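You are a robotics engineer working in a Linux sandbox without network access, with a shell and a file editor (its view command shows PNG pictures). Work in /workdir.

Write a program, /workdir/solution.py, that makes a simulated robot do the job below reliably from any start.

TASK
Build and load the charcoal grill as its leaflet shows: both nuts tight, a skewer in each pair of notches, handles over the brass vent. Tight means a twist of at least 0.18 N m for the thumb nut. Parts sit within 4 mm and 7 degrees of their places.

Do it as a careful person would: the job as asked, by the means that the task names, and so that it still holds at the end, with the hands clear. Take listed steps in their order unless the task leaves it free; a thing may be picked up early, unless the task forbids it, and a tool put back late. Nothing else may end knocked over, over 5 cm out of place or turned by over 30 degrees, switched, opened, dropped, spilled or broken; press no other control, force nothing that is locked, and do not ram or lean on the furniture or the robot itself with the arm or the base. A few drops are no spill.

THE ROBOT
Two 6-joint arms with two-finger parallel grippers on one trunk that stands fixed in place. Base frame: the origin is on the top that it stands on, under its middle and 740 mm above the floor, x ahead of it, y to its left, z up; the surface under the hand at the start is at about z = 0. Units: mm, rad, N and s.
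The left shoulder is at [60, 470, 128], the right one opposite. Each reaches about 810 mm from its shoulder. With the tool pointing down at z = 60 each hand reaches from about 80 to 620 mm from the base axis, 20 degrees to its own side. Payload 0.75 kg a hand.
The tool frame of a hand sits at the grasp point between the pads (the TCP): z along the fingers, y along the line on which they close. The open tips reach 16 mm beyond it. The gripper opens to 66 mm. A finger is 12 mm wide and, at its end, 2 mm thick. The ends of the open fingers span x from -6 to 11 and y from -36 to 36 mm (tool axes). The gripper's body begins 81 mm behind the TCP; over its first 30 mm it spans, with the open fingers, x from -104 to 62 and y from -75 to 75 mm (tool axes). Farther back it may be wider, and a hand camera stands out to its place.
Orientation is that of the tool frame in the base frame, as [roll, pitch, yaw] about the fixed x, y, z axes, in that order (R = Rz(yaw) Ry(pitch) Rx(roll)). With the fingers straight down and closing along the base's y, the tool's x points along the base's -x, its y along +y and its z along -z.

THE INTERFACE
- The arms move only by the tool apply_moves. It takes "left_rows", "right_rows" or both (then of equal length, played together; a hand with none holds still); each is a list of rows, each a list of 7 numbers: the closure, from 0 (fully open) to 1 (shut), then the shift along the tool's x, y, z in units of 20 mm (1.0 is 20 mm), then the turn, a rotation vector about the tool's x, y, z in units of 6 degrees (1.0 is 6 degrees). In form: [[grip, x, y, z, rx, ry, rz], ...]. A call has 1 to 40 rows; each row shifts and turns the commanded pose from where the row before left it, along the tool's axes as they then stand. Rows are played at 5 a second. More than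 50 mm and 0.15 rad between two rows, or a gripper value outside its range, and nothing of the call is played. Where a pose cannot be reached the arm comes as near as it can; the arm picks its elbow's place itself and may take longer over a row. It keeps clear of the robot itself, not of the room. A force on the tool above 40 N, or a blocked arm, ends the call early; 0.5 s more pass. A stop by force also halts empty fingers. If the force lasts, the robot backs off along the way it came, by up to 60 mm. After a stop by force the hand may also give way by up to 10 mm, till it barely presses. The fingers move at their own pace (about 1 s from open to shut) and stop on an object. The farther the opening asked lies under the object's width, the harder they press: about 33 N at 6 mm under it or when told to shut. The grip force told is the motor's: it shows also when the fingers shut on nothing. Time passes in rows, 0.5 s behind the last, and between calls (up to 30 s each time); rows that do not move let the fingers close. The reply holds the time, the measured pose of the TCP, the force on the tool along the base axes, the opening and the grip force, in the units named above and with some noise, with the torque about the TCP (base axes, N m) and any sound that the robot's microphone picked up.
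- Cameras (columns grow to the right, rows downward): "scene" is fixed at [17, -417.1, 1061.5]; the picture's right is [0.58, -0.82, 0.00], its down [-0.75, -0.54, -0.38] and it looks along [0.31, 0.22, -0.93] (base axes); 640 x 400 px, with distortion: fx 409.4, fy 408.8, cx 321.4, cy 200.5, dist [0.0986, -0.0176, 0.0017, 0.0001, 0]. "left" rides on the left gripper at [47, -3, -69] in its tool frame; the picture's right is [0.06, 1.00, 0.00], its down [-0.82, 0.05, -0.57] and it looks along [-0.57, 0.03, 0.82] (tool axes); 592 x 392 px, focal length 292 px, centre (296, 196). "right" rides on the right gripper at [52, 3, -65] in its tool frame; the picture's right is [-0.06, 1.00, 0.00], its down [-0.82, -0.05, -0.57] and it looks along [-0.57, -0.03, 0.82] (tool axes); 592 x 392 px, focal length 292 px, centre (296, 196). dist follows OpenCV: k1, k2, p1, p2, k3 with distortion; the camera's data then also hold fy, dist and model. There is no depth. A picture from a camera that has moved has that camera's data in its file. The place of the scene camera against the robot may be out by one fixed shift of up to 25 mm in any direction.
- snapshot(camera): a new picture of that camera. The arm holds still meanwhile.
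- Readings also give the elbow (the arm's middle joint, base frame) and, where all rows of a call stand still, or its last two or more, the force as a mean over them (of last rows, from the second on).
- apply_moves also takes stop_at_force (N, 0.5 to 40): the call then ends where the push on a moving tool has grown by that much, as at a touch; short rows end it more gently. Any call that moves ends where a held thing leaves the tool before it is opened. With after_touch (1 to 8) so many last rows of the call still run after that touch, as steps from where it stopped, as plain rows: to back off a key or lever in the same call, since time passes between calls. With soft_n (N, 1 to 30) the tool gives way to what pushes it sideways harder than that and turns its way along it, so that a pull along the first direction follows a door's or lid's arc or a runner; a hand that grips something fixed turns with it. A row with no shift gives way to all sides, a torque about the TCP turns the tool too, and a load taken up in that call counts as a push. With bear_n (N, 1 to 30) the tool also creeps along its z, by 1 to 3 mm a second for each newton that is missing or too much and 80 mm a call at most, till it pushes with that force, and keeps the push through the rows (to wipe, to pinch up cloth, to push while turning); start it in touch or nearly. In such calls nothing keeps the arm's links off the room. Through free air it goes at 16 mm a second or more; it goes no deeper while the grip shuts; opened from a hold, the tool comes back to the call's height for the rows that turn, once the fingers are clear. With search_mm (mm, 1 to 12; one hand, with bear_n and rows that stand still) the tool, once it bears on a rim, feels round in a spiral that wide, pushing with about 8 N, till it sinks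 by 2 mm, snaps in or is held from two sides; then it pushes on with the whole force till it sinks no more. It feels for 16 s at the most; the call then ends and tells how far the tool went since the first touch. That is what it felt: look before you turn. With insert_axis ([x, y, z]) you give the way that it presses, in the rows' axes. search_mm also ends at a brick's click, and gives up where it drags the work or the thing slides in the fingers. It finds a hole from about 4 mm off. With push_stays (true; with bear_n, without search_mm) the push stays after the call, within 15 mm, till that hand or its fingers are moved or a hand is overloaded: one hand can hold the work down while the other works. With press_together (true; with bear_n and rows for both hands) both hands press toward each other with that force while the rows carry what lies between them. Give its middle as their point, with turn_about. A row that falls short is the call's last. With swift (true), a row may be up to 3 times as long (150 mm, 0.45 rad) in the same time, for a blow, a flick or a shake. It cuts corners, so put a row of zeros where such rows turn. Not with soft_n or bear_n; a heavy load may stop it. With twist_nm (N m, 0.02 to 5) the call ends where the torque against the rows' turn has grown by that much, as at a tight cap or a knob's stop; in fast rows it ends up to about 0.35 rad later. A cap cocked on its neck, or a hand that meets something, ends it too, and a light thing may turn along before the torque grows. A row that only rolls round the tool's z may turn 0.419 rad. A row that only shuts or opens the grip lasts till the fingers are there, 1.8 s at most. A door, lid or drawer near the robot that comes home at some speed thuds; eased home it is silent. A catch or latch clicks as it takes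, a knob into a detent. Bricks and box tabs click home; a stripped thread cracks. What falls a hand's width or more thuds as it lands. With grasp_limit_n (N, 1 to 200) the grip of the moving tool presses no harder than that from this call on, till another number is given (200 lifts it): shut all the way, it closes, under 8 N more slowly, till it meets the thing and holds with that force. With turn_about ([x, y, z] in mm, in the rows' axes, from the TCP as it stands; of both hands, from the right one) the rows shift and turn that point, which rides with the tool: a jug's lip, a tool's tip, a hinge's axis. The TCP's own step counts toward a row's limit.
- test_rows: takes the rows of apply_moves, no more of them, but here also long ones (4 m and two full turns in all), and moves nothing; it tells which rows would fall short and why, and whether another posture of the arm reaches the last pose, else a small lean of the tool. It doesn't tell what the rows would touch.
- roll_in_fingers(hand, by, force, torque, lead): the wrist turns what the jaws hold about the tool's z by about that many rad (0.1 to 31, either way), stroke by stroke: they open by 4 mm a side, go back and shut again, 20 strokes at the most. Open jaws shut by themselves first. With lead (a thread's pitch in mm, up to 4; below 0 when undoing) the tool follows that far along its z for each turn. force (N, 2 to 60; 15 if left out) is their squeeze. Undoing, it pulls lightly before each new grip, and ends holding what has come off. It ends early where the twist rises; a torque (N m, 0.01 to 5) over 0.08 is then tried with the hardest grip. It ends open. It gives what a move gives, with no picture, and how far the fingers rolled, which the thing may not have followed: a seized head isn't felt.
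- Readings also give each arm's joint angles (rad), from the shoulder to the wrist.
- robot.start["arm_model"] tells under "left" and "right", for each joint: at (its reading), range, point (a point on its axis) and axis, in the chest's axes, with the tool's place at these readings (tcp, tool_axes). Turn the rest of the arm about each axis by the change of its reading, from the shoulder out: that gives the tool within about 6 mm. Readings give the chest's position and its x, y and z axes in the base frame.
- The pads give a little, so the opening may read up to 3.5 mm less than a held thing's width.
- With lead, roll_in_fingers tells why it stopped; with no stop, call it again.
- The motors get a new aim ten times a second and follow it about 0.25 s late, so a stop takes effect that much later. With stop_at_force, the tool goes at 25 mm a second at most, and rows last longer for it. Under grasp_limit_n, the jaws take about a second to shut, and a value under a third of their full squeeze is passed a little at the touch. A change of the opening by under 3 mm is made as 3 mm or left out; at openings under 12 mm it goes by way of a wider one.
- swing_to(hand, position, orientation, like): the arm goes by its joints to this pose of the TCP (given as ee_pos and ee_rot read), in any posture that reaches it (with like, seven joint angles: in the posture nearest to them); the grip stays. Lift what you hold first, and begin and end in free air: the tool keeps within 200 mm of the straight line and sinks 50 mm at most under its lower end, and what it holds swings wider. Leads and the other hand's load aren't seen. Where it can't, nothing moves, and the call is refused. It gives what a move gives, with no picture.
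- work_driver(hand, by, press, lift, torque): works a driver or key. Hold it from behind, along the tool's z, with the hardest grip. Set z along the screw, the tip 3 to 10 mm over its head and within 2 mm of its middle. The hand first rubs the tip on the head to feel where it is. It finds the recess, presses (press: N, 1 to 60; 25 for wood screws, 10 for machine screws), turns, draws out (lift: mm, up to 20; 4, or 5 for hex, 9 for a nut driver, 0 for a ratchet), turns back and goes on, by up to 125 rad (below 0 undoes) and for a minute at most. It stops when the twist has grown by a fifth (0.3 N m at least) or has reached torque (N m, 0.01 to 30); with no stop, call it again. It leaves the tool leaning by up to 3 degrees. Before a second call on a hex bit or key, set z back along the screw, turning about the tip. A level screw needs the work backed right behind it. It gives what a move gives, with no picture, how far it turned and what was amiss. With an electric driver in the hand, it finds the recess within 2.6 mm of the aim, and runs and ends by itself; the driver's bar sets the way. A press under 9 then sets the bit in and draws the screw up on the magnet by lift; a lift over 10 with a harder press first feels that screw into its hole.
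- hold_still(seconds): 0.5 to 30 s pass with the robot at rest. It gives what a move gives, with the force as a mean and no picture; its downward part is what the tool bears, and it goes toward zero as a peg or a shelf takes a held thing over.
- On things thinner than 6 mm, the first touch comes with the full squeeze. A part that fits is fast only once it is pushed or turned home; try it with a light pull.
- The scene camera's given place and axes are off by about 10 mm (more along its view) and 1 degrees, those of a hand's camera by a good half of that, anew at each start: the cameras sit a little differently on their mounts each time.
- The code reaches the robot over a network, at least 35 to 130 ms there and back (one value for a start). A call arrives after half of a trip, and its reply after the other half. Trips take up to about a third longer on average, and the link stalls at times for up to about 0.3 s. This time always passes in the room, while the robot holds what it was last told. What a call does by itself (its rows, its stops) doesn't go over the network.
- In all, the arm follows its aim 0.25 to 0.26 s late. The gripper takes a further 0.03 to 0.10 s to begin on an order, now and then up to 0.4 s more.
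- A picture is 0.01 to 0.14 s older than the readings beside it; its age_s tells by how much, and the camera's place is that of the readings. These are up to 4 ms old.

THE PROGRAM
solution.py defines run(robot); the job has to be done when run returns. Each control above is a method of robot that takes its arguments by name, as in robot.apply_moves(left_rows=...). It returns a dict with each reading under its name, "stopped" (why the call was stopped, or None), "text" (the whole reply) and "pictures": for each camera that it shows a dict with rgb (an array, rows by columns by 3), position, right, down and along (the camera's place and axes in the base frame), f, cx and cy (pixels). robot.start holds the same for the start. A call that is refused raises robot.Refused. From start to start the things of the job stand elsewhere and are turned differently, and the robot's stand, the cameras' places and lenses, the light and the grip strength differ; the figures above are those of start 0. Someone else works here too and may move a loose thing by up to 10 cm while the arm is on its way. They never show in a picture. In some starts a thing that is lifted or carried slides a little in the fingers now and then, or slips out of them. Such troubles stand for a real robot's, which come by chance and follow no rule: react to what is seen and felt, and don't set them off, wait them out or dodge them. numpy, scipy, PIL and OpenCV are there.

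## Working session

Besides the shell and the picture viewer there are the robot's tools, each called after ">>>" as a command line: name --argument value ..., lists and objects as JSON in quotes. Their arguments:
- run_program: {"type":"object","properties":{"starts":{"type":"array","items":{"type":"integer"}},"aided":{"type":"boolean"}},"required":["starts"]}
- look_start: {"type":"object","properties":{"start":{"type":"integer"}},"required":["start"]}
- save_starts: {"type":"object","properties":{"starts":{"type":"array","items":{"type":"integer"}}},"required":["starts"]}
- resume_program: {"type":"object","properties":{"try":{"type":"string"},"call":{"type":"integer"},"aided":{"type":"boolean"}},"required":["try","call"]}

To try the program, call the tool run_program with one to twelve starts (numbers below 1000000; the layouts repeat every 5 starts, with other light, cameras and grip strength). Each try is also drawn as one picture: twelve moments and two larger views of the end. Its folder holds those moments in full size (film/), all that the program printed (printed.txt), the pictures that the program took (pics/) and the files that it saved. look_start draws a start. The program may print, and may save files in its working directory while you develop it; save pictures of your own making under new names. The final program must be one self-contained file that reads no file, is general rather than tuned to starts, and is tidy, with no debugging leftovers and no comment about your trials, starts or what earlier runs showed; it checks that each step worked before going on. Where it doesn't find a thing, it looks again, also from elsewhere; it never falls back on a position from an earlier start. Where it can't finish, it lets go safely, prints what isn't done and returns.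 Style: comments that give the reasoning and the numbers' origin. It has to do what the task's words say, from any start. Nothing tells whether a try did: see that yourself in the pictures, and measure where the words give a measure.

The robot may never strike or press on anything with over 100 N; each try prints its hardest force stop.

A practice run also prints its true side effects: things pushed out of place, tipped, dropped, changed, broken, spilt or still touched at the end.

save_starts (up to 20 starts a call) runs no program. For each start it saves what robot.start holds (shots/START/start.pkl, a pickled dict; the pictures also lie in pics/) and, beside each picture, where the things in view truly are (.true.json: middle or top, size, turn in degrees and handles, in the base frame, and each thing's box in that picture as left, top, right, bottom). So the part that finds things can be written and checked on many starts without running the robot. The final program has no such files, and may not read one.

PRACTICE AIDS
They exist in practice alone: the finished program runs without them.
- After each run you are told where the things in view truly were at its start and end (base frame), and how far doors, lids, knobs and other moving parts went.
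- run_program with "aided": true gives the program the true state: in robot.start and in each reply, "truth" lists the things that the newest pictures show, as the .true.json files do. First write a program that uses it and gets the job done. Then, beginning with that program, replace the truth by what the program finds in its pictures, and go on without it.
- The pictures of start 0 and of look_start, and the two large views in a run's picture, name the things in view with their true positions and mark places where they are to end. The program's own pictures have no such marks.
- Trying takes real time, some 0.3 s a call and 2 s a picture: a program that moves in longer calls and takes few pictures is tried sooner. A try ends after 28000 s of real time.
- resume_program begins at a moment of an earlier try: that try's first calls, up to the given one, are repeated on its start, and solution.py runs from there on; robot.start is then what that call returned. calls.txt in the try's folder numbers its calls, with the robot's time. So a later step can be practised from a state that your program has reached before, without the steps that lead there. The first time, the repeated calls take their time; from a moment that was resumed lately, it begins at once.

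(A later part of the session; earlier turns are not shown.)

```bash
cd /workdir && cat src/60_arm.py src/10_geo.py src/20_parts.py
```

```text
# ---------------------------------------------------------------- moving one arm

class Trouble(Exception):
    """A step did not work out."""


@functools.lru_cache(maxsize=None)
def hand_shape(opening):
    """Fingers, slide bar, camera, bracket and wrist in the tool frame."""
    return Shape(finger_solids(opening) + [box(-25, 25, -75, 75, -115, -81), box(25, 64, -25, 25, -115, -64),
                                           box(-104, -25, -35, 35, -150, -93), box(-40, 40, -40, 40, -230, -115)], 8)


class Arm:
    """One arm, moved by where its tool truly is to be."""

    def __init__(self, robot, side):
        self.robot, self.side, self.outward = robot, side, 1 if side == "left" else -1
        reading = self.reading(robot.start)
        mount = inv(reading) @ View.stated_pose(robot.start["pictures"][side])
        self.calibration = Calibration(shift(60, 470 * self.outward, 128), mount)
        self.aim, self.aim_known = reading, False  # the commanded pose, in the readings' terms
        self.closure, self.at_ease = 0.0, True
        self.elbow_room = np.inf  # from the shoulder to a wall beside it
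        self.learnt_lag = np.zeros((2, 6))  # per joint, for turning down and up
        self.held, self.hold = None, None  # the part in the fingers and its pose in the tool frame
        self.origin = None  # where that part was taken from
        self.note(robot.start)

    def reading(self, reply):
        return pose(reply[self.side + "_ee_pos"], Rotation.from_euler("xyz", reply[self.side + "_ee_rot"]).as_matrix())

    def note(self, reply):
        self.q = self.calibration.read_joints(self.reading(reply))
        self.opening, self.angles = reply[self.side + "_opening"], reply[self.side + "_joint angles"]
        if self.held:
            self.held.T = self.tool @ self.hold

    @property
    def tool(self):
        return self.calibration.tool(self.q)

    @property
    def lost_hold(self):
        return bool(self.held) and self.opening < PARTS[self.held.kind].width / 4

    def joints_for(self, T):
        return self.calibration.joints_for(T)

    def leeway(self, q):
        """The room that a posture leaves, in mm: for the elbow before a wall's sill, and for the
        joints (50 mm to the rad) before limits that lie a little inside their ranges."""
        elbow_out = self.outward * (300 * np.sin(q[1]) + 27) * np.sin(q[0]) + 24 * abs(np.cos(q[0])) + 87
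        spare = np.minimum(q - (-2, -0.9, 0.62, -2.5, 0.3, -2.9), (2, 1.15, 2.9, 2.5, 2.1, 2.9) - q)
        return min(self.elbow_room - elbow_out, 50 * spare.min())

    def reaches(self, T, leeway=0):
        return self.leeway(self.joints_for(T)) > leeway

    def lag(self, q, ways):
        """How far the aim must lead each joint for it to reach q, turning in these ways (-1 to 1).

        Shoulder and elbow sag by 2.7 mrad per N m. Friction holds every joint back by a few
        mrad more; what these figures miss is learnt from the readings.
        """
        torques = weight_torques(q, PARTS[self.held.kind].mass if self.held else 0)
        friction = np.array([1.7, 4.5 + 1.25 * abs(torques[1]), 8, 2, 4, 2]) / 1000
        down, up = self.learnt_lag
        return ways * friction - torques * [0, 0.0027, 0.0027, 0, 0, 0] + down + (up - down) * (1 + ways) / 2

    def row(self, d=np.zeros(6)):
        return [self.closure, *(d / np.repeat((20, 6 * DEG), 3)).tolist()]

    def apply(self, rows, **options):
        """Plays rows; returns why the robot stopped early, if it did."""
        for k in range(0, len(rows), 40):
            reply = self.robot.apply_moves(**{self.side + "_rows": rows[k:k + 40]}, **options)
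            self.note(reply)
            if "arm leant on" in reply["text"] and self.leeway(self.q) > -6:
                self.elbow_room -= 8
            if reply["stopped"]:
                self.aim, self.aim_known, self.at_ease = self.reading(reply), False, False
                return reply["stopped"]
        return None

    def play(self, aims, still=0):
        """Leads the aim through these postures, in rows that keep under the limits for a row."""
        poses = [self.aim]
        for q in aims:
            start = self.calibration.read_joints(poses[-1])
            for count in itertools.count(1):
                leg = [self.calibration.read_pose(p) for p in np.linspace(start, q, count + 1)]
                if all(norm(d[:3]) < 35 and norm(d[3:]) < 0.13 for d in map(between, leg, leg[1:])):
                    break
            poses += leg[1:]
        poses += poses[-1:] * still
        self.aim, self.at_ease = poses[-1], False
        stopped = self.apply([self.row(d) for d in map(between, poses, poses[1:])])
        if self.lost_hold:
            raise Trouble(f"a {self.held.kind} slipped out of the fingers")
        if stopped:
            raise Trouble(f"the {self.side} arm was {stopped}")

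    def spin(self, to, lead=0.0, **options):
        """Turns the last joint alone to an angle, advancing by `lead` a turn; returns why it stopped early."""
        angle = to - self.calibration.read_joints(self.aim)[5]
        advance, roll = np.array([[0, 0, lead / (2 * np.pi), 0, 0, 0], [0, 0, 0, 0, 0, 1]]) * angle
        count = int(abs(angle) / 0.3) + 1
        self.aim = self.aim @ step(advance + roll)
        return self.apply([self.row(advance)] * bool(lead) + [self.row(roll / count)] * count, **options)

    def neutral_aim(self):
        """The aim at which the arm stays where it is without pushing on anything."""
        return self.calibration.read_pose(self.q + self.lag(self.q, 0))

    def reset_aim(self):
        """Sets the commanded pose outright: the robot doesn't tell it, and a sum of many rows drifts."""
        self.aim = self.neutral_aim()
        self.note(self.robot.swing_to(hand=self.side, position=self.aim[:3, 3].tolist(), like=list(self.angles),
                                      orientation=Rotation.from_matrix(self.aim[:3, :3]).as_euler("xyz").tolist()))
        self.aim_known = True

    def swing(self, postures):
        """Goes through the postures by the joints, in free air."""
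        if not self.aim_known:
            self.reset_aim()
        self.play([q + self.lag(q, np.sign(q - before)) for before, q in zip([self.q, *postures], postures)], still=2)

    def glide(self, *poses, pace=10, learn=False):
        """Moves the tool straight from pose to pose at up to `pace` mm a row; returns how far off it ends.

        The soft joints overshoot a jerk, so each leg first takes up their friction, and the last one ends slowly.
        """
        if not all(self.reaches(T, -8) for T in poses):
            raise Trouble(f"the {self.side} arm can't reach there")
        q, aims = self.q, [self.calibration.read_joints(self.aim)]
        for start, end in zip([self.tool, *poses], poses):
            way = between(start, end)
            left = length = max(norm(way[:3]), 100 * norm(way[3:]), 0.1)
            while left:
                after = max(left - pace, 0.4 * left * (end is poses[-1] and left > 0.7))
                before, q = q, self.joints_for(start @ step(way * (1 - after / length)))
                ways = np.clip((q - before) * length / (left - after) / 0.002, -1, 1)
                if left == length:
                    aims += list(np.linspace(aims[-1], before + self.lag(before, ways), 3)[1:])
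                aims.append(q + self.lag(q, ways))
                left = after
        self.play(aims[1:], still=1)
        miss = norm((self.tool - poses[-1])[:3, 3])
        if learn and self.aim_known and miss < 6:  # a greater miss comes from a touch
            share = 0.18 + 0.1 * np.outer((-1, 1), ways)
            self.learnt_lag = np.clip(self.learnt_lag + share * (q - self.q), -0.008, 0.008)
            dbg('LAG', self.side, self.held and self.held.kind, self.q, ways, self.calibration.read_joints(self.aim), length)
        dbg('   glide', (self.tool[:3, 3] - poses[-1][:3, 3]).round(1), np.degrees(between(poses[-1], self.tool)[3:]).round(1), ((q - self.q) * 1000).round(1), ways.round())
        return miss

    def settle(self, T, tolerance=0.7):
        """Comes down to T through free air, and again from above while the readings lie beside it."""
        self.glide(T, learn=True)
        for _ in range(3):
            if norm((self.tool[:3, 3] - T[:3, 3]) * (1, 1, 0.5)) > tolerance:
                self.glide(shift(z=6) @ T, T, learn=True)

    def feel_down(self, distance):
        """Goes on down after a descent, in short steps; False as soon as the tool lags behind.

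        No joint turns back meanwhile, so friction stays as it is and only a touch adds to the lag.
        """
        lag = 0
        for _ in range(round(distance / 1.5)):
            start = self.tool
            change = self.joints_for(shift(z=-1.5) @ start) - self.joints_for(start)
            self.play([self.calibration.read_joints(self.aim) + change])
            lag = max(0, lag + 1.5 + (self.tool - start)[2, 3])
            dbg('    feel', (self.tool - start)[:3, 3], round(lag, 1))
            if lag > 2:  # from 3.5 mm on a clamp tips in the fingers
                return False
        return True

    def set_fingers(self, opening, squeeze=200):
        """Works the fingers, first easing the arm so that it neither sinks nor springs aside."""
        before = self.aim
        if not self.at_ease:
            self.aim, self.at_ease = self.neutral_aim(), True
        easing = self.row(between(before, self.aim))
        self.closure = float(np.clip(1 - opening / 66, 0, 1))
        self.apply([easing, self.row(), self.row()], grasp_limit_n=squeeze)

    def wait(self, seconds):
        self.note(self.robot.hold_still(seconds=seconds))

    def twist(self):
        """Turns the nut between the fingers on a little; True if it bears the twist asked for."""
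        reply = self.robot.roll_in_fingers(hand=self.side, by=2.0, force=40, lead=PITCH, torque=TWIST)
        self.note(reply)
        self.aim, self.aim_known, self.at_ease = self.neutral_aim(), False, True
        self.set_fingers(46)
        slipping = re.search(r"slip, at about ([0-9.]+)", reply["text"])
        return "rose to the torque" in reply["text"] or bool(slipping) and float(slipping[1]) >= 0.2

    def look(self):
        view = View(self.robot.snapshot(camera=self.side)["pictures"][self.side], self.calibration)
        view.mask = view.silhouette(finger_solids(self.opening), self.calibration.tool(view.q), 4)
        return view
import collections
import contextlib
import functools
import itertools
import re

import cv2
import numpy as np
from scipy.spatial import ConvexHull
from scipy.spatial.transform import Rotation

DEG = np.pi / 180
norm = np.linalg.norm


# ---------------------------------------------------------------- geometry
# A pose is a 4 x 4 matrix in mm. A step is a shift and a rotation vector.

def pose(p=(0, 0, 0), R=np.eye(3)):
    T = np.eye(4)
    T[:3, 3], T[:3, :3] = p, R
    return T


def inv(T):
    return pose(-T[:3, :3].T @ T[:3, 3], T[:3, :3].T)


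def carry(T, points):
    return np.asarray(points, float) @ T[:3, :3].T + T[:3, 3]


def shift(x=0, y=0, z=0):
    return pose((x, y, z))


def turn(x=0, y=0, z=0):
    return pose(R=cv2.Rodrigues(np.array([x, y, z], float))[0])


def flat(x, y, z=0, yaw=0):
    return shift(x, y, z) @ turn(z=yaw)


def step(d):
    return shift(*d[:3]) @ turn(*d[3:])


def between(A, B):
    """The step, in A's axes, that leads from pose A to pose B."""
    T = inv(A) @ B
    return np.r_[T[:3, 3], Rotation.from_matrix(T[:3, :3]).as_rotvec()]


def yaw_of(T):
    return np.arctan2(T[1, 0], T[0, 0])


def unit(v):
    return v / (norm(v, axis=-1, keepdims=True) + 1e-12)


def box(x0, x1, y0, y1, z0, z1):
    return np.array(list(itertools.product((x0, x1), (y0, y1), (z0, z1))), float)


def loft(*layers):
    """Corners of a solid through level rectangles (x0, x1, y0, y1, z)."""
    return np.vstack([box(*layer, layer[4])[::2] for layer in layers])


def lathe(x, y, *rings, sides=16):
    """Corners of an upright round solid through rings (radius, z)."""
    angles = np.arange(sides) * 2 * np.pi / sides
    return np.array([[x + r * np.cos(a), y + r * np.sin(a), z] for r, z in rings for a in angles])


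class Shape:
    """A union of convex solids, with points sampled along its true edges."""

    def __init__(self, solids, spacing=3.0, crease=37 * DEG):
        self.solids = solids
        self.planes, self.spheres, samples = [], [], []
        for k, corners in enumerate(solids):
            hull = ConvexHull(corners)
            faces = hull.equations
            self.planes.append(np.unique(faces.round(5), axis=0))
            self.spheres.append(self.sphere(corners))
            for a, neighbours in enumerate(hull.neighbors):
                for j, b in enumerate(neighbours):
                    if b < a or faces[a, :3] @ faces[b, :3] > 0.9999:
                        continue
                    p, q = corners[np.delete(hull.simplices[a], j)]
                    n = max(1, round(norm(q - p) / spacing))
                    samples += [[*(p + (q - p) * t), *unit(q - p), *faces[a, :3], *faces[b, :3], k]
                                for t in (np.arange(n) + 0.5) / n]
        samples = np.array(samples)
        points, _, left, right, owner = np.split(samples, [3, 6, 9, 12], axis=1)
        # An edge is false where another solid covers it or continues one of its faces.
        for k, planes in enumerate(self.planes):
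            for probe in (points + 0.3 * left - 0.1 * right, points + 0.3 * right - 0.1 * left):
                covered = (probe @ planes[:, :3].T + planes[:, 3] < 0.02).all(1)
                owner[covered & (owner[:, 0] != k)] = -1
        self.points, self.along, self.left, self.right, _ = np.split(
            samples[owner[:, 0] >= 0], [3, 6, 9, 12], axis=1)
        # Facets of a round surface show only where they form its outline.
        self.smooth = (self.left * self.right).sum(1) > np.cos(crease)
        self.corners = np.vstack(solids)
        self.low, self.high = self.corners.min(0), self.corners.max(0)
        self.centre, self.radius = self.sphere(self.corners)

    @staticmethod
    def sphere(corners):
        centre = (corners.min(0) + corners.max(0)) / 2
        return centre, norm(corners - centre, axis=1).max()

    def hides(self, eye, points, margin):
        """Which of the points (own frame) lie behind the shape, grown by margin."""
        length = norm(points - eye, axis=1)
        rays = (points - eye) / length[:, None]

        def near(centre, radius):
            t = rays @ (centre - eye)
            return (norm(centre - eye) ** 2 - t * t < (radius + margin) ** 2) & (t - radius < length)

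        hidden = np.zeros(len(points), bool)
        if near(self.centre, self.radius).any():
            for planes, sphere in zip(self.planes, self.spheres):
                i = np.nonzero(near(*sphere) & ~hidden)[0]
                if len(i):
                    slope = rays[i] @ planes[:, :3].T + 1e-12
                    t = -(planes[:, :3] @ eye + planes[:, 3] - margin) / slope
                    enter = np.where(slope < 0, t, 0).max(1)
                    leave = np.where(slope > 0, t, 1e9).min(1)
                    hidden[i] = (enter < leave - 0.1) & (enter < length[i] - 0.6 - 3 * max(margin, 0))
        return hidden

    def distance(self, points):
        """A lower bound on each point's distance from the shape; below 0 inside."""
        return np.min([(points @ p[:, :3].T + p[:, 3]).max(1) for p in self.planes], axis=0)


# ---------------------------------------------------------------- the kit
# Sizes are those of the kit's parts, in mm. Each part's frame lies under its middle.

def case_solids():
    solids = [box(-110.5, 110.5, -65.5, 65.5, 11, FLOOR),
              loft((-87.7, 87.7, -42.7, 42.7, FLOOR), (-87.7, 87.7, -42.7, 42.7, HEARTH - 2.2),
                   (-86.2, 86.2, -41.2, 41.2, HEARTH))]
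    for s in (-1, 1):
        solids += [loft(*[(-110.5, 110.5, s * 65.5, s * y, z) for y, z in ((62.5, 11), (62.5, RIM - 2), (63.8, RIM))]),
                   loft(*[(s * 110.5, s * x, -65.5, 65.5, z) for x, z in ((107.5, 11), (107.5, RIM - 2), (108.8, RIM))]),
                   box(s * 110.5, s * 136, -13.6, 13.6, 11, 20),
                   lathe(s * STUD_X, 0, (6.05, 20), (6.05, BRICK_TOP)),
                   lathe(s * STUD_X, 0, (2.9, BRICK_TOP), (2.9, STUD_TOP - 0.5), sides=12)]
    return solids


def grate_solids():
    solids = []
    for s in (-1, 1):
        solids += [box(-86.5, 86.5, s * 34, s * 41.5, 0, 8), box(s * 79, s * 86.5, -34, 34, 0, 8)]
        solids += [box(s * x - 1.75, s * x + 1.75, -34, 34, 0, 18) for x in (17.5, 37.5, 72.5)]
        solids += [box(s * x - 2.75, s * x + 2.75, -34, 34, 0, 8) for x in (5.5, 27.5, 49.5, 60.5)]
    return solids


def log_solids():
    section = ((15, 13), (-15, 13), (7.5, 0), (-7.5, 0), (7.5, 26), (-7.5, 26))
    return [np.array([[x, y, z] for x in (-34.7, 34.7) for y, z in section])]


def clamp_solids():
    """Length along x; the pins lie toward +y and the hole, for whose rim a thin disc stands, toward -y."""
    solids = [box(-66.3, 66.3, -27.5, 27.5, 12, 15), lathe(0, -15.5, (3.9, 14), (3.9, 15.15), sides=24)]
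    for s in (-1, 1):
        solids += [box(s * 63.3, s * 66.3, -27.5, 27.5, 0, 12),
                   lathe(s * PIN_Y, 15.5, (2.5, 15), (2.5, 25.5), (1.7, 27), sides=12)]
    return solids


def rest_solids():
    solids = [box(-88, 88, -7, 7, 0, 12)]
    solids += [box(s * 88, s * 104, t * 3.4, t * 7, 0, 12) for s in (-1, 1) for t in (-1, 1)]
    gaps = (-90, *NOTCHES, 90)
    return solids + [loft((a + 3, b - 3, -3, 3, 12), (a + 8, b - 8, -3, 3, 20)) for a, b in zip(gaps, gaps[1:])]


def skewer_solids():
    """The frame lies under the middle cube; the handle points toward -x."""
    def rod(radius, x0, x1):
        return lathe(0, 10.5, (radius, x0), (radius, x1), sides=12)[:, [2, 0, 1]]

    return ([box(x - 8.75, x + 8.75, -10.6, 10.6, 0.5, 20.5) for x in (-28.5, 0, 28.5)]
            + [rod(8.7, -20, 20), rod(2, -69, 69), box(-99, -69, -4.1, 4.1, 8.7, 12.3)])


FLOOR, HEARTH, RIM, BRICK_TOP, CLAMP_TOP, STUD_TOP = 16.5, 40.5, 62.5, 94.5, 97.3, 107
TRAY = 4  # the skewers lie this high, on a tray
STUD_X, PIN_Y, NOTCHES = 125, 54, (-63, -21, 21, 63)
PITCH, THREAD = 1.0, 6.7  # a nut goes down 1 mm a turn, and this far from where it first bites
TWIST = 0.23  # N m: safely over the 0.18 asked for, and under the 0.28 at which the pads slip on a nut
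SHAPES = {
    "case": Shape(case_solids(), 4),
    "long brick": Shape([box(-53, 53, -9, 9, 0, 78)]),
    "short brick": Shape([box(-43, 43, -9, 9, 0, 78)]),
    "grate": Shape(grate_solids(), 5),
    "log": Shape(log_solids(), crease=70 * DEG),
    "clamp": Shape(clamp_solids()),
    "nut": Shape([lathe(0, 0, (12.8, 0), (12.8, 13), (10.2, 16), sides=32)]),
    "rest": Shape(rest_solids()),
    "skewer": Shape(skewer_solids()),
    # An A3 sheet that leans back by 30 degrees; its frame lies at the middle of its foot.
    "leaflet": Shape([carry(turn(y=30 * DEG), box(0, 2, -210, 210, 0, 297))], 6),
    # The hand cameras see only a wall's foot; higher up, room is left for a window sill.
    "wall": Shape([box(0, 200, -900, 900, -100, 900), box(-60, 0, -900, 900, 370, 900)], 500),
    "clutter": Shape([box(0, 900, -900, 900, -200, 0)], 500),
    "mast": Shape([lathe(0, 0, (55, 0), (55, 60), sides=8), lathe(0, 0, (30, 60), (30, 900), sides=8)], 30),
    "arm stand": Shape([lathe(0, 0, (105, 0), (105, 25), (70, 80), (70, 170))], 30),
}

# How a part is taken: where the fingertips go in its frame, the tool's turns about the vertical
# in degrees, the part's width between the fingers, the openings to come with, and, for a tight
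# spot, how far the grip may slide along the part (mm) and lean across it (degrees).
Part = collections.namedtuple("Part", "mass tips turns width openings slide lean squeeze", defaults=[200])
PARTS = {
    "long brick": Part(0.15, (0, 0, 54), (0, 180), 18, (44, 30), 30, 6),
    "short brick": Part(0.12, (0, 0, 54), (0, 180), 18, (44, 30), 24, 6),
    "grate": Part(0.15, (0, 0, 10), (90, 270), 38.5, (52,), 20, 6),
    "log": Part(0.03, (0, 0, 7.5), (0, 180), 30, (50, 40), 20, 12),
    "clamp": Part(0.08, (0, 0, 4), (0, 180), 55, (66,), 40, 6),
    "nut": Part(0.03, (0, 0, 3), range(0, 360, 30), 25.6, (46, 34), 0, 0),
    "rest": Part(0.08, (0, 0, 2.5), (0, 180), 14, (34, 22), 76, 24),
    "skewer": Part(0.03, (-80, 0, 5), (0,), 8, (22,), 0, 24, 10),  # the full squeeze can break its handle
}
```

```bash
cd /workdir && cat src/30_kin.py src/40_view.py src/50_find.py
```

```text
# ---------------------------------------------------------------- arm geometry
# Six joints: waist, shoulder, elbow, forearm roll, wrist pitch, wrist roll. The link
# lengths are those of the robot's arm model. Poses here are relative to the shoulder.

UPPER_ARM, FOREARM, HAND = np.array([60.0, 0, 300]), 300.0, 200.0
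DOWN = turn(y=np.pi)


def links(q):
    """The frames of upper arm, forearm, forearm roll, wrist and tool."""
    upper = turn(z=q[0]) @ turn(y=q[1])
    fore = upper @ shift(*UPPER_ARM) @ turn(y=q[2])
    roll = fore @ turn(z=q[3])
    wrist = roll @ shift(z=FOREARM) @ turn(y=q[4])
    return upper, fore, roll, wrist, wrist @ shift(z=HAND) @ turn(z=q[5])


def joints(T):
    """Joint angles of a tool pose, with the elbow up; out of reach the arm is stretched."""
    wrist = T[:3, 3] - HAND * T[:3, 2]
    a, b, d = norm(UPPER_ARM), FOREARM, norm(wrist)
    kink = np.arctan2(UPPER_ARM[0], UPPER_ARM[2])
    waist = np.arctan2(wrist[1], wrist[0])
    shoulder = (np.arctan2(norm(wrist[:2]), wrist[2]) - kink
                - np.arccos(np.clip((a * a + d * d - b * b) / (2 * a * d), -1, 1)))
    elbow = np.pi + kink - np.arccos(np.clip((a * a + b * b - d * d) / (2 * a * b), -1, 1))
    M = inv(turn(z=waist) @ turn(y=shoulder + elbow)) @ T
    return np.array([waist, shoulder, elbow, np.arctan2(M[1, 2], M[0, 2]),
                     np.arccos(np.clip(M[2, 2], -1, 1)), np.arctan2(M[2, 1], -M[2, 0])])


def weight_torques(q, load=0.0):
    """Gravity's torque on each joint in N m, from rough link masses and a load in kg."""
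    upper, fore, roll, wrist, tool = links(q)
    masses = [(0.79, carry(upper, 0.68 * UPPER_ARM)), (0.33, carry(fore, (0, 0, 120))),
              (0.41, carry(roll, (0, 0, 240))), (0.12, carry(wrist, (0, 0, 45))),
              (0.62, carry(tool, (-20, 0, -110))), (load, tool[:3, 3])]
    torques = np.zeros(6)
    for j, (frame, column) in enumerate(((upper, 1), (fore, 1), (roll, 2), (wrist, 1), (tool, 2))):
        lever = sum(kg * (centre - frame[:3, 3]) for kg, centre in masses[j:])
        torques[j + 1] = 0.00981 * (lever[0] * frame[1, column] - lever[1] * frame[0, column])
    return torques


class Calibration:
    """Maps an arm's readings to where its tool and camera truly are.

    The unknowns are six joint zeros, the stand's pose, the camera's pose on its mount and
    how far each joint bends per N m. SPREAD is their size before anything is seen, after
    the tolerances stated for the robot.
    """

    SPREAD = np.r_[[0.04] * 6, [6] * 3, [0.008] * 3, [5] * 3, [0.012] * 3, [0.004] * 6]

    def __init__(self, shoulder, mount):
        self.shoulder, self.mount = shoulder, mount
        self.errors = np.zeros(len(self.SPREAD))

    def read_joints(self, reading):
        return joints(inv(self.shoulder) @ reading)

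    def read_pose(self, q):
        return self.shoulder @ links(q)[-1]

    def bend(self, q, errors):
        return errors[:6] + errors[18:24] * weight_torques(q)

    def tool(self, q, change=0):
        errors = self.errors + change
        return self.shoulder @ step(errors[6:12]) @ links(q + self.bend(q, errors))[-1]

    def camera_in_tool(self, change=0):
        return self.mount @ step((self.errors + change)[12:18])

    def camera(self, q, change=0):
        return self.tool(q, change) @ self.camera_in_tool(change)

    def camera_slopes(self, q):
        """The camera's step per unit of each unknown."""
        here = self.camera(q)
        changes = np.diag(self.SPREAD * 0.01)
        return np.array([between(here, self.camera(q, c)) / c.sum() for c in changes]).T

    def joints_for(self, T):
        """The joint readings at which the tool truly has pose T."""
        q = joints(inv(self.shoulder @ step(self.errors[6:12])) @ T)
        return q - self.bend(q - self.bend(q, self.errors), self.errors)


def finger_solids(opening):
    """Both fingers in the tool frame: a tapering blade on a round root."""
    blade = np.vstack([box(-1.5, 8.5, 0, 1.5, 16, 16)[::2],
                       [[-23, 4.5, -60], [29, 4.5, -60], [24.5, 33.5, -60], [-23, 33.5, -60]]])
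    root = box(0, 26, 11, 45, -75, -44)
    return [(solid + (0, opening / 2, 0)) * (1, s, 1) for solid in (blade, root) for s in (-1, 1)]


# ---------------------------------------------------------------- measuring in pictures

FIXED = np.array([1e-3] * 3 + [1e-6] * 3)
RESTING = np.array([20, 20, 0.02, 2e-4, 2e-4, 0.3])  # free to slide and turn on its support
ROUGHLY = np.array([20, 20, 2, 0.002, 0.002, 0.3])  # likewise, with the support's height in doubt


class Body:
    """One thing of the kit and where it is believed to be."""

    def __init__(self, kind, T):
        self.kind, self.shape, self.T = kind, SHAPES[kind], T


class View:
    """A hand camera's picture with the camera's pose T."""

    def __init__(self, picture, calibration):
        self.rgb, self.f = np.asarray(picture["rgb"]), picture["f"]
        self.centre = np.array([picture["cx"] - 0.5, picture["cy"]])  # in array indices
        self.calibration = calibration
        self.q = calibration.read_joints(self.stated_pose(picture) @ inv(calibration.mount))
        self.T = calibration.camera(self.q)
        self.image = cv2.GaussianBlur(self.rgb.astype(np.float32), (0, 0), 0.7)
        self.mask = np.zeros(self.rgb.shape[:2], np.uint8)

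    @staticmethod
    def stated_pose(picture):
        u, _, vt = np.linalg.svd(np.c_[picture["right"], picture["down"], picture["along"]])
        return pose(picture["position"], u @ vt)

    def pixels(self, seen):
        return seen[..., :2] / np.maximum(seen[..., 2:], 1) * self.f + self.centre

    def project(self, points):
        return self.pixels(carry(inv(self.T), points))

    def clear(self, uv, border=3, mask=None):
        """Which pixels lie in the picture and are not masked."""
        mask = self.mask if mask is None else mask
        ok = ((uv > border) & (uv < np.array(mask.shape[::-1]) - 1 - border)).all(-1)
        column, row = uv[ok].round().astype(int).T
        ok[ok] = mask[row, column] == 0
        return ok

    def silhouette(self, solids, T, grow):
        mask = np.zeros_like(self.mask)
        for corners in solids:
            seen = carry(inv(self.T) @ T, corners)
            ahead, behind = seen[seen[:, 2] > 5], seen[seen[:, 2] <= 5]
            if len(ahead):
                cuts = [a + (b - a) * (a[2] - 5) / (a[2] - b[2]) for a in ahead for b in behind]
                outline = self.pixels(np.vstack([ahead, *cuts])).round().astype(np.int32)
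                cv2.fillConvexPoly(mask, cv2.convexHull(outline), 1)
        return cv2.dilate(mask, np.ones((2 * grow + 1,) * 2, np.uint8))

    def visible(self, body, scene):
        """Indices of the body's edge points that this picture should show."""
        shape, eye = body.shape, carry(inv(body.T), self.T[:3, 3])
        rays = unit(shape.points - eye)
        left, right = (rays * shape.left).sum(1) < 0, (rays * shape.right).sum(1) < 0
        seen = carry(inv(self.T) @ body.T, shape.points)
        i = np.nonzero(np.where(shape.smooth, left != right, left | right) & (seen[:, 2] > 25)
                       & (np.abs((rays * shape.along).sum(1)) < 0.97) & self.clear(self.pixels(seen)))[0]
        if len(i):
            i = i[~shape.hides(eye, shape.points[i], -0.05)]
        for other in scene:
            if len(i) and other is not body:
                back = inv(other.T)
                i = i[~other.shape.hides(carry(back, self.T[:3, 3]), carry(back @ body.T, shape.points[i]), 0.3)]
        return i


class Edges:
    """What a picture shows across a body's expected edges, to `reach` pixels either side."""

    def __init__(self, view, body, index, reach):
        self.reach, self.index = reach, index
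        M = inv(view.T) @ body.T
        points = body.shape.points[index]
        seen = carry(M, points)
        uv = view.pixels(seen)
        along = unit(view.pixels(carry(M, points + 0.2 * body.shape.along[index])) - uv)
        across = np.c_[-along[:, 1], along[:, 0]]

        # Contrast in half-pixel steps, averaged over three lines side by side.
        line = uv[:, None] + 0.5 * np.arange(-2 * reach - 1, 2 * reach + 2)[:, None] * across[:, None]
        colour = sum(cv2.remap(view.image, (line + k * along[:, None]).astype(np.float32), None,
                               cv2.INTER_LINEAR, borderMode=cv2.BORDER_REPLICATE) for k in (-1.5, 0, 1.5)) / 3
        change = norm(colour[:, 2:] - colour[:, :-2], axis=2) * view.clear(line[:, 1:-1], 1)
        # Dividing by the root of the brightness evens out dark and bright parts.
        self.contrast = 4.6 * change / np.sqrt(colour[:, 1:-1].mean(2) + 6)

        # Peaks above the grain, placed to a fraction of a pixel by a parabola.
        a, b, c = change[:, :-2], change[:, 1:-1], change[:, 2:]
        peak = (b >= a) & (b > c) & (a > 0) & (c > 0) & (self.contrast[:, 1:-1] > 2.5)
        place = np.arange(1, 4 * reach) + 0.5 * (a - c) / np.minimum(a - 2 * b + c, -1e-6)
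        self.offsets = np.where(peak, place / 2 - reach, 0)
        self.strength = peak * np.minimum(self.contrast[:, 1:-1] / 15, 1)

        # How far each point moves across its edge per step of the body or of the camera.
        slope = np.c_[across, -(across * seen[:, :2]).sum(1) / seen[:, 2]] * view.f / seen[:, 2:]
        self.by_camera = -np.c_[slope, np.cross(seen, slope)]
        slope = slope @ M[:3, :3]
        self.by_body = np.c_[slope, np.cross(points, slope)]

    def match(self, expected, width):
        """Each point's best peak near the expected offset, and a weight for it."""
        weights = self.strength / (1 + ((self.offsets.T - expected).T / width) ** 2) ** 2
        rows, best = np.arange(len(weights)), weights.argmax(1)
        return self.offsets[rows, best], weights[rows, best]


COARSE_TO_FINE = ((7, 3.0), (4, 1.5), (3, 0.7))  # search reach and match width in pixels
WIDE_SEARCH = ((16, 8.0), *COARSE_TO_FINE)
STEADY = np.array([0.3] * 3 + [0.001] * 3)  # what a calibrated camera pose may still be off by


def fit(views, scene, free, landmarks=(), calibrations=(), slack=STEADY, stages=COARSE_TO_FINE):
    """Adjusts poses till the bodies' edges lie on those in the pictures.

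    `free` maps a body to how far it may be off, in its own axes. Landmarks stay put and
    steady the cameras, each of which may differ by `slack` from its calibrated pose. The
    calibrations given are refined along with the bodies.
    """
    spreads = [*free.values(), *[c.SPREAD for c in calibrations]]
    ends = np.cumsum([0] + [len(s) for s in spreads])
    slot = {item: slice(a, b) for item, a, b in zip([*free, *calibrations], ends, ends[1:])}
    stiffness = 1 / np.concatenate([[], *spreads]) ** 2
    anchors = {item: item.T for item in [*free, *views]}
    shown = [[(b, view.visible(b, scene)) for b in [*free, *landmarks]] for view in views]
    for reach, width in stages:
        drift = np.concatenate([[], *[between(anchors[b], b.T) for b in free], *[c.errors for c in calibrations]])
        terms = []
        for view, bodies in zip(views, shown):
            # Each view's unknowns are the shared ones followed by its own camera step.
            tie = np.c_[np.zeros((6, ends[-1])), np.eye(6)]
            if view.calibration in calibrations:
                tie[:, slot[view.calibration]] = -view.calibration.camera_slopes(view.q)
                anchors[view] = view.calibration.camera(view.q)
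            terms.append((tie / slack[:, None], between(view.T, anchors[view]) / slack,
                          [(b, Edges(view, b, i, reach)) for b, i in bodies if len(i)]))
        shared, own = np.zeros(ends[-1]), np.zeros((len(views), 6))
        for _ in range(5):
            H, g, blocks = np.diag(stiffness), -stiffness * drift, []
            for (tie, gap, seen), camera_step in zip(terms, own):
                A, b = tie.T @ tie, tie.T @ gap
                for body, edges in seen:
                    columns, J = np.arange(ends[-1], ends[-1] + 6), edges.by_camera
                    if body in free:
                        columns, J = np.r_[slot[body], columns], np.c_[edges.by_body, J]
                    offsets, weights = edges.match(J @ np.r_[shared, camera_step][columns], width)
                    A[np.ix_(columns, columns)] += J.T * weights @ J
                    b[columns] += J.T @ (weights * offsets)
                block = np.linalg.solve(A[-6:, -6:], np.c_[A[-6:, :-6], b[-6:]])
                H += A[:-6, :-6] - A[:-6, -6:] @ block[:, :-1]
                g += b[:-6] - A[:-6, -6:] @ block[:, -1]
                blocks.append(block)
            shared = np.linalg.solve(H, g)
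            own = [block[:, -1] - block[:, :-1] @ shared for block in blocks]
        for view, camera_step in zip(views, own):
            view.T = view.T @ step(camera_step)
        for body in free:
            body.T = body.T @ step(shared[slot[body]])
        for calibration in calibrations:
            calibration.errors = calibration.errors + shared[slot[calibration]]


def support(views, scene, body):
    """The share of the body's expected edges that the pictures show, and how many points were expected.

    A thing that has moved lengthwise still fits along most of its length, so the worst
    sixth of it makes up half of the result.
    """
    found, place = [], []
    for view in views:
        index = view.visible(body, scene)
        if len(index):
            found.extend(Edges(view, body, index, 3).match(0, 1.5)[1] > 0.17)
            place.extend(body.shape.points[index, 0])
    if not found:
        return 0.0, 0
    share, sixths = np.mean(found), np.linspace(body.shape.low[0], body.shape.high[0], 7)
    hits, expected = (np.histogram(place, sixths, weights=w)[0] for w in (np.array(found, float), None))
    return (share + ((hits + 10 * share) / (expected + 10)).min()) / 2, len(found)


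def refit(views, scene, body, spread, guesses=(), searches=(COARSE_TO_FINE, WIDE_SEARCH)):
    """Fits one body, and again more widely and from other guesses while its support is poor; returns that support."""
    results = []
    for guess, stages in itertools.product([body.T, *guesses], searches):
        body.T = guess
        fit(views, scene, {body: spread}, slack=FIXED, stages=stages)
        share = support(views, scene, body)[0]
        results.append((share + 0.1 * (not results), share, body.T))  # a later try must do clearly better
        if share > 0.85:
            break
    _, share, body.T = max(results, key=lambda result: result[0])
    return share


def beside(T, *distances):
    """Poses at these distances from T along its own x and y."""
    return [T @ shift(d * x, d * y) for d in distances for x, y in ((0, 1), (0, -1), (1, 0), (-1, 0))]


def calibrate_by_features(views, calibrations):
    """A first calibration that needs no known thing: rays to matching spots must meet."""
    sift, features = cv2.SIFT_create(500, contrastThreshold=0.02), []
    for view in views:
        spots, codes = sift.detectAndCompute(cv2.convertScaleAbs(16 * np.sqrt(view.image.mean(2))), 1 - view.mask)
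        if len(spots) > 1:
            uv = np.array([s.pt for s in spots])
            rays = unit(np.c_[(uv - view.centre) / view.f, np.ones(len(uv))])
            features.append((views.index(view), rays, np.sqrt(codes / codes.sum(1, keepdims=True))))
    pairs = []
    for (a, rays_a, codes_a), (b, rays_b, codes_b) in itertools.combinations(features, 2):
        unlike = 1 - codes_a @ codes_b.T
        best, ranked = unlike.argmin(1), np.partition(unlike, 1, axis=1)
        good = (ranked[:, 0] < 0.55 * ranked[:, 1]) & (unlike.argmin(0)[best] == np.arange(len(best)))
        pairs += [[a, b, *rays_a[k], *rays_b[best[k]]] for k in np.nonzero(good)[0]]
    pairs = np.array(pairs).reshape(-1, 8)
    first, second = pairs[:, :2].astype(int).T

    def misses(errors):
        change = dict(zip(calibrations, errors.reshape(len(calibrations), -1)))
        T = np.array([v.calibration.camera(v.q, change[v.calibration]) for v in views])
        ray_a = np.einsum("nij,nj->ni", T[first, :3, :3], pairs[:, 2:5])
        ray_b = np.einsum("nij,nj->ni", T[second, :3, :3], pairs[:, 5:8])
        baseline = T[second, :3, 3] - T[first, :3, 3]
        plane_a, plane_b = np.cross(baseline, ray_a), np.cross(baseline, ray_b)
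        return views[0].f * (plane_a * ray_b).sum(1) / np.sqrt((plane_a ** 2 + plane_b ** 2).sum(1) + 1e-9)

    spread = np.tile(Calibration.SPREAD, len(calibrations))
    x = np.zeros(len(spread))
    for width in (30, 20, 10, 5, 3, 2, 1.5, 1, 1, 1):
        miss = misses(x * spread)
        if width in (30, 5, 1.5):
            J = np.array([(misses((x + 0.01 * d) * spread) - miss) / 0.01 for d in np.eye(len(x))]).T
        weights = 1 / (width + miss ** 2 / width) ** 2
        x -= np.linalg.solve(J.T * weights @ J + np.eye(len(x)), J.T @ (weights * miss) + x)
    for calibration, change in zip(calibrations, (x * spread).reshape(len(calibrations), -1)):
        calibration.errors = calibration.errors + change
    for view in views:
        view.T = view.calibration.camera(view.q)


# ---------------------------------------------------------------- finding things

def tints(rgb):
    """Sorts colours by their red and blue against green, which light and shade hardly change."""
    level = np.log(rgb + 4.0)
    red, blue = level[..., 0] - level[..., 1], level[..., 2] - level[..., 1]
    green = (red < -0.11) & (blue < -0.04) & (red + blue < -0.24)
    warm = (red > 0) & (red - blue > 0.2)
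    return {"green": green, "grey": ~green & (red - blue < 0.3), "clay": warm | (rgb.min(-1) > 170),
            "brass": (blue < -0.45) & (red > 0) & (red < 0.45), "red": (red > 0.4) & (blue > -0.25)}


TINT = {"long brick": "clay", "short brick": "clay", "nut": "brass", "skewer": "red"}  # all else is grey


class Survey:
    """Pictures laid onto level planes: an edge agrees in all of them only at its own height."""

    CELL, BINS, LEVEL = 1.5, 12, 3.0  # mm per cell, directions of an edge, mm between planes

    def __init__(self, views, known, area):
        self.views, self.origin = views, np.array(area[::2], float)
        self.size = tuple(int(n) for n in (area[1::2] - self.origin) / self.CELL)
        self.open = [1 - np.max([v.mask] + [v.silhouette(b.shape.solids, b.T, 2) for b in known], axis=0)
                     for v in views]
        self.edge_maps, self.tint_maps = {}, {}

    def laid(self, z):
        """Yields each view's window on the plane, its colours there and where they count."""
        cells = np.array([[self.CELL, 0, self.origin[0]], [0, self.CELL, self.origin[1]], [0, 0, z], [0, 0, 1]])
        for view, unmasked in zip(self.views, self.open):
            # Rays flatter than 35 degrees are too coarse to be of use.
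            foot, radius = (view.T[:2, 3] - self.origin) / self.CELL, 1.4 * (view.T[2, 3] - z) / self.CELL
            lens = np.array([[view.f, 0, view.centre[0]], [0, view.f, view.centre[1]], [0, 0, 1]])
            H, flags = lens @ inv(view.T)[:3] @ cells, cv2.WARP_INVERSE_MAP
            valid = cv2.warpPerspective(unmasked, H, self.size, flags=flags)
            valid &= cv2.circle(np.zeros_like(valid), (int(foot[0]), int(foot[1])), max(0, int(radius)), 1, -1)
            valid = cv2.erode(valid, np.ones((5, 5), np.uint8))
            x, y, w, h = cv2.boundingRect(valid)
            if min(w, h) > 8:
                window, H = np.s_[y:y + h, x:x + w], H @ [[1, 0, x], [0, 1, y], [0, 0, 1]]
                yield window, cv2.warpPerspective(view.image, H, (w, h), flags=flags | cv2.INTER_LINEAR), valid[window]

    def edges(self, z):
        """For each direction, the share of the views that show such an edge at height z."""
        if z not in self.edge_maps:
            total = np.zeros((self.BINS + 1, *self.size[::-1]), np.float32)
            for window, colours, valid in self.laid(z):
                root = np.sqrt(colours + 6)
                dx, dy = cv2.Sobel(root, -1, 1, 0), cv2.Sobel(root, -1, 0, 1)
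                cos, sin = (cv2.transform(m, np.ones((1, 3))) for m in (dx * dx - dy * dy, 2 * dx * dy))
                power = cv2.magnitude(cos, sin) + 1e-6
                strength = np.clip(np.sqrt(power) / 4 - 0.25, 0, 1) * valid
                for k, angle in enumerate(np.arange(self.BINS) * 2 * np.pi / self.BINS):
                    aligned = cv2.addWeighted(cos, -np.cos(angle), sin, -np.sin(angle), 0) / power
                    total[k][window] += np.clip(5 * aligned - 3.6, 0, 1) * strength
                total[-1][window] += valid
            self.edge_maps[z] = (255 * total[:-1] / (total[-1] + 0.7)).astype(np.uint8)
        return self.edge_maps[z]

    def tint(self, name, z):
        """The share of the views that show this tint at height z."""
        if (name, z) not in self.tint_maps:
            total = np.zeros((2, *self.size[::-1]), np.float32)
            for window, colours, valid in self.laid(z):
                total[0][window] += tints(colours)[name] * valid
                total[1][window] += valid
            self.tint_maps[name, z] = (255 * total[0] / (total[1] + 0.1)).astype(np.uint8)
        return self.tint_maps[name, z]

    def gather(self, maps, points):
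        """For each cell, the mean of the maps at these offsets from it."""
        total, (w, h) = np.zeros(self.size[::-1], np.uint16), self.size
        for values, (x, y) in zip(maps, (points[:, :2] / self.CELL).round().astype(int)):
            if abs(x) < w and abs(y) < h:
                total[max(0, -y):h - max(0, y), max(0, -x):w - max(0, x)] += \
                    values[max(0, y):h + min(0, y), max(0, x):w + min(0, x)]
        return total.astype(np.float32) / (255 * len(points))

    def candidates(self, kind, shape, lie, count):
        """The likeliest poses of a thing that lies in this way, with their scores."""
        up = lie[2, :3]
        points, along = carry(lie, shape.points), shape.along @ lie[:3, :3].T
        left, right = shape.left @ up > 0.01, shape.right @ up > 0.01
        outline = ((left != right) & (np.abs(along[:, 2]) < 0.1)
                   & ~shape.hides(1e4 * up, shape.points, -0.05))
        levels = (points[:, 2] / self.LEVEL).round() * self.LEVEL
        outline &= (levels[:, None] == levels[outline]).mean(1) > 0.12
        outline = np.nonzero(outline)[0]
        outline = outline[np.linspace(0, len(outline) - 1, 60).astype(int)]
        ring = np.array([(x, y, 0) for x in (-1, -0.5, 0, 0.5, 1) for y in (-1, 0, 1) if 1 in (abs(x), abs(y))])
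        ring *= points.max(0) + 8

        best, yaws = np.zeros((2, *self.size[::-1]), np.float32)
        for yaw in np.arange(0, np.pi * (2 if kind == "skewer" else 1), 2.5 / shape.radius):
            bins = ((np.arctan2(along[:, 1], along[:, 0]) + yaw) / np.pi * self.BINS).round().astype(int)
            score = self.gather([self.edges(levels[i])[bins[i] % self.BINS] for i in outline],
                                carry(turn(z=yaw), points[outline]))
            if kind != "skewer":  # those lie on a tray; all else has the green table round it
                score *= 0.5 + 0.5 * self.gather([self.tint("green", 0)] * len(ring), carry(turn(z=yaw), ring))
            yaws[score > best] = yaw
            best = np.maximum(best, score)
        best *= 0.3 + 0.7 / 255 * cv2.blur(self.tint(TINT.get(kind, "grey"), levels[outline].max()), (7, 7))
        found = []
        for _ in range(count):
            _, score, _, (x, y) = cv2.minMaxLoc(best)
            found.append((score, flat(*self.origin + self.CELL * np.array([x, y]), 0, yaws[y, x]) @ lie))
            cv2.circle(best, (x, y), 12, 0, -1)
        return found

    def leaflet(self):
        """The leaflet's pose, from the notch that it cuts out of the table's green."""
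        green, y = self.tint("green", 0), np.linspace(-204, 204, 24)
        inside = np.array([(4, v) for v in y] + [(x, s * 204) for x in (10, 20, 30, 40) for s in (-1, 1)])
        outside = np.array([(-4, v) for v in y] + [(x, s * 218) for x in (0, 5, 10, 15) for s in (-1, 1)])
        options = []
        for yaw in np.arange(-20, 20, 0.8) * DEG:
            R = turn(z=yaw)[:2, :2]
            contrast = self.gather([green] * 32, outside @ R.T) - self.gather([green] * 32, inside @ R.T)
            _, score, _, cell = cv2.minMaxLoc(contrast)
            options.append((score, *self.origin + self.CELL * np.array(cell), 0, yaw))
        score, *place = max(options)
        return [Body("leaflet", flat(*place))] if score > 0.4 else []

    def walls(self):
        """A wall may stand wherever the table is seen to end, ahead and on the right."""
        green = cv2.morphologyEx((self.tint("green", 0) > 128).astype(np.uint8), cv2.MORPH_OPEN, np.ones((7, 7)))
        rim = cv2.convexHull(cv2.findNonZero(green))[:, 0] * self.CELL + self.origin
        middle, walls = (rim.min(0) + rim.max(0)) / 2, []
        for side in (0, -90):
            reach, yaw = min((((rim - middle) @ turn(z=yaw)[:2, 0]).max(), yaw)
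                             for yaw in (side + np.arange(-8, 8, 0.25)) * DEG)
            walls.append(Body("wall", flat(*middle, 0, yaw) @ shift(x=reach)))
        return walls


def colours(views, scene, body, points):
    """The colours that the views show at these points of the body, where nothing hides them."""
    found, points = [], carry(body.T, points)
    for view in views:
        uv = view.project(points)
        shown = view.clear(uv) & (carry(inv(view.T), points)[:, 2] > 25)
        for other in {body, *scene}:
            shown &= ~other.shape.hides(carry(inv(other.T), view.T[:3, 3]), carry(inv(other.T), points), -0.05)
        found.extend(view.image[tuple(uv[shown].round().astype(int).T[::-1])])
    return np.array(found).reshape(-1, 3)


def gap(shape, T, body):
    """A lower bound on the distance between a shape at pose T and a body, up to 30 mm."""
    least, M = 30.0, inv(body.T) @ T
    centre = carry(M, shape.centre)
    if norm(centre - centre.clip(body.shape.low, body.shape.high)) < shape.radius + least:
        for points, other in ((carry(M, shape.points), body.shape), (carry(inv(M), body.shape.points), shape)):
            near = points[((points > other.low - 30) & (points < other.high + 30)).all(1)]
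            if len(near):
                least = min(least, other.distance(near).min())
    return least


# Tall and telling things come first, so that they are masked while the others are sought.
SEARCH_ORDER = ("case", "long brick", "short brick", "nut", "skewer", "clamp", "rest", "grate", "log")


def discover(views, scene, wanted, area):
    """Bodies for as many of the wanted kinds as the views show in the area."""
    known, missing = list(scene), list(wanted)

    def has_room(body):
        return all(gap(body.shape, body.T, other) > -3 for other in known)

    # What is missed at first often shows in a second round, with all else masked.
    for kind in SEARCH_ORDER * (2 if len(wanted) > 1 else 1):
        if kind not in missing:
            continue
        options, lie = [], shift(z=TRAY * (kind == "skewer"))
        for score, T in Survey(views, known, area).candidates(kind, SHAPES[kind], lie, missing.count(kind) + 4):
            body = Body(kind, T)
            if score > 0.12 and has_room(body):
                share = refit(views, known, body, ROUGHLY, [], [COARSE_TO_FINE])
                if 0.4 < share < 0.7:
                    share = refit(views, known, body, ROUGHLY, [T @ turn(z=np.pi), *beside(T, 6)], [COARSE_TO_FINE])
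                options.append((share, score, body))
        dbg(kind, [(round(float(a), 2), round(b, 2)) for a, b, c in options])
        for share, score, body in sorted(options, key=lambda o: -o[0] ** 3 * o[1]):
            if kind in missing and share > 0.6 and has_room(body):
                known.append(body)
                missing.remove(kind)
    return known[len(scene):]
```

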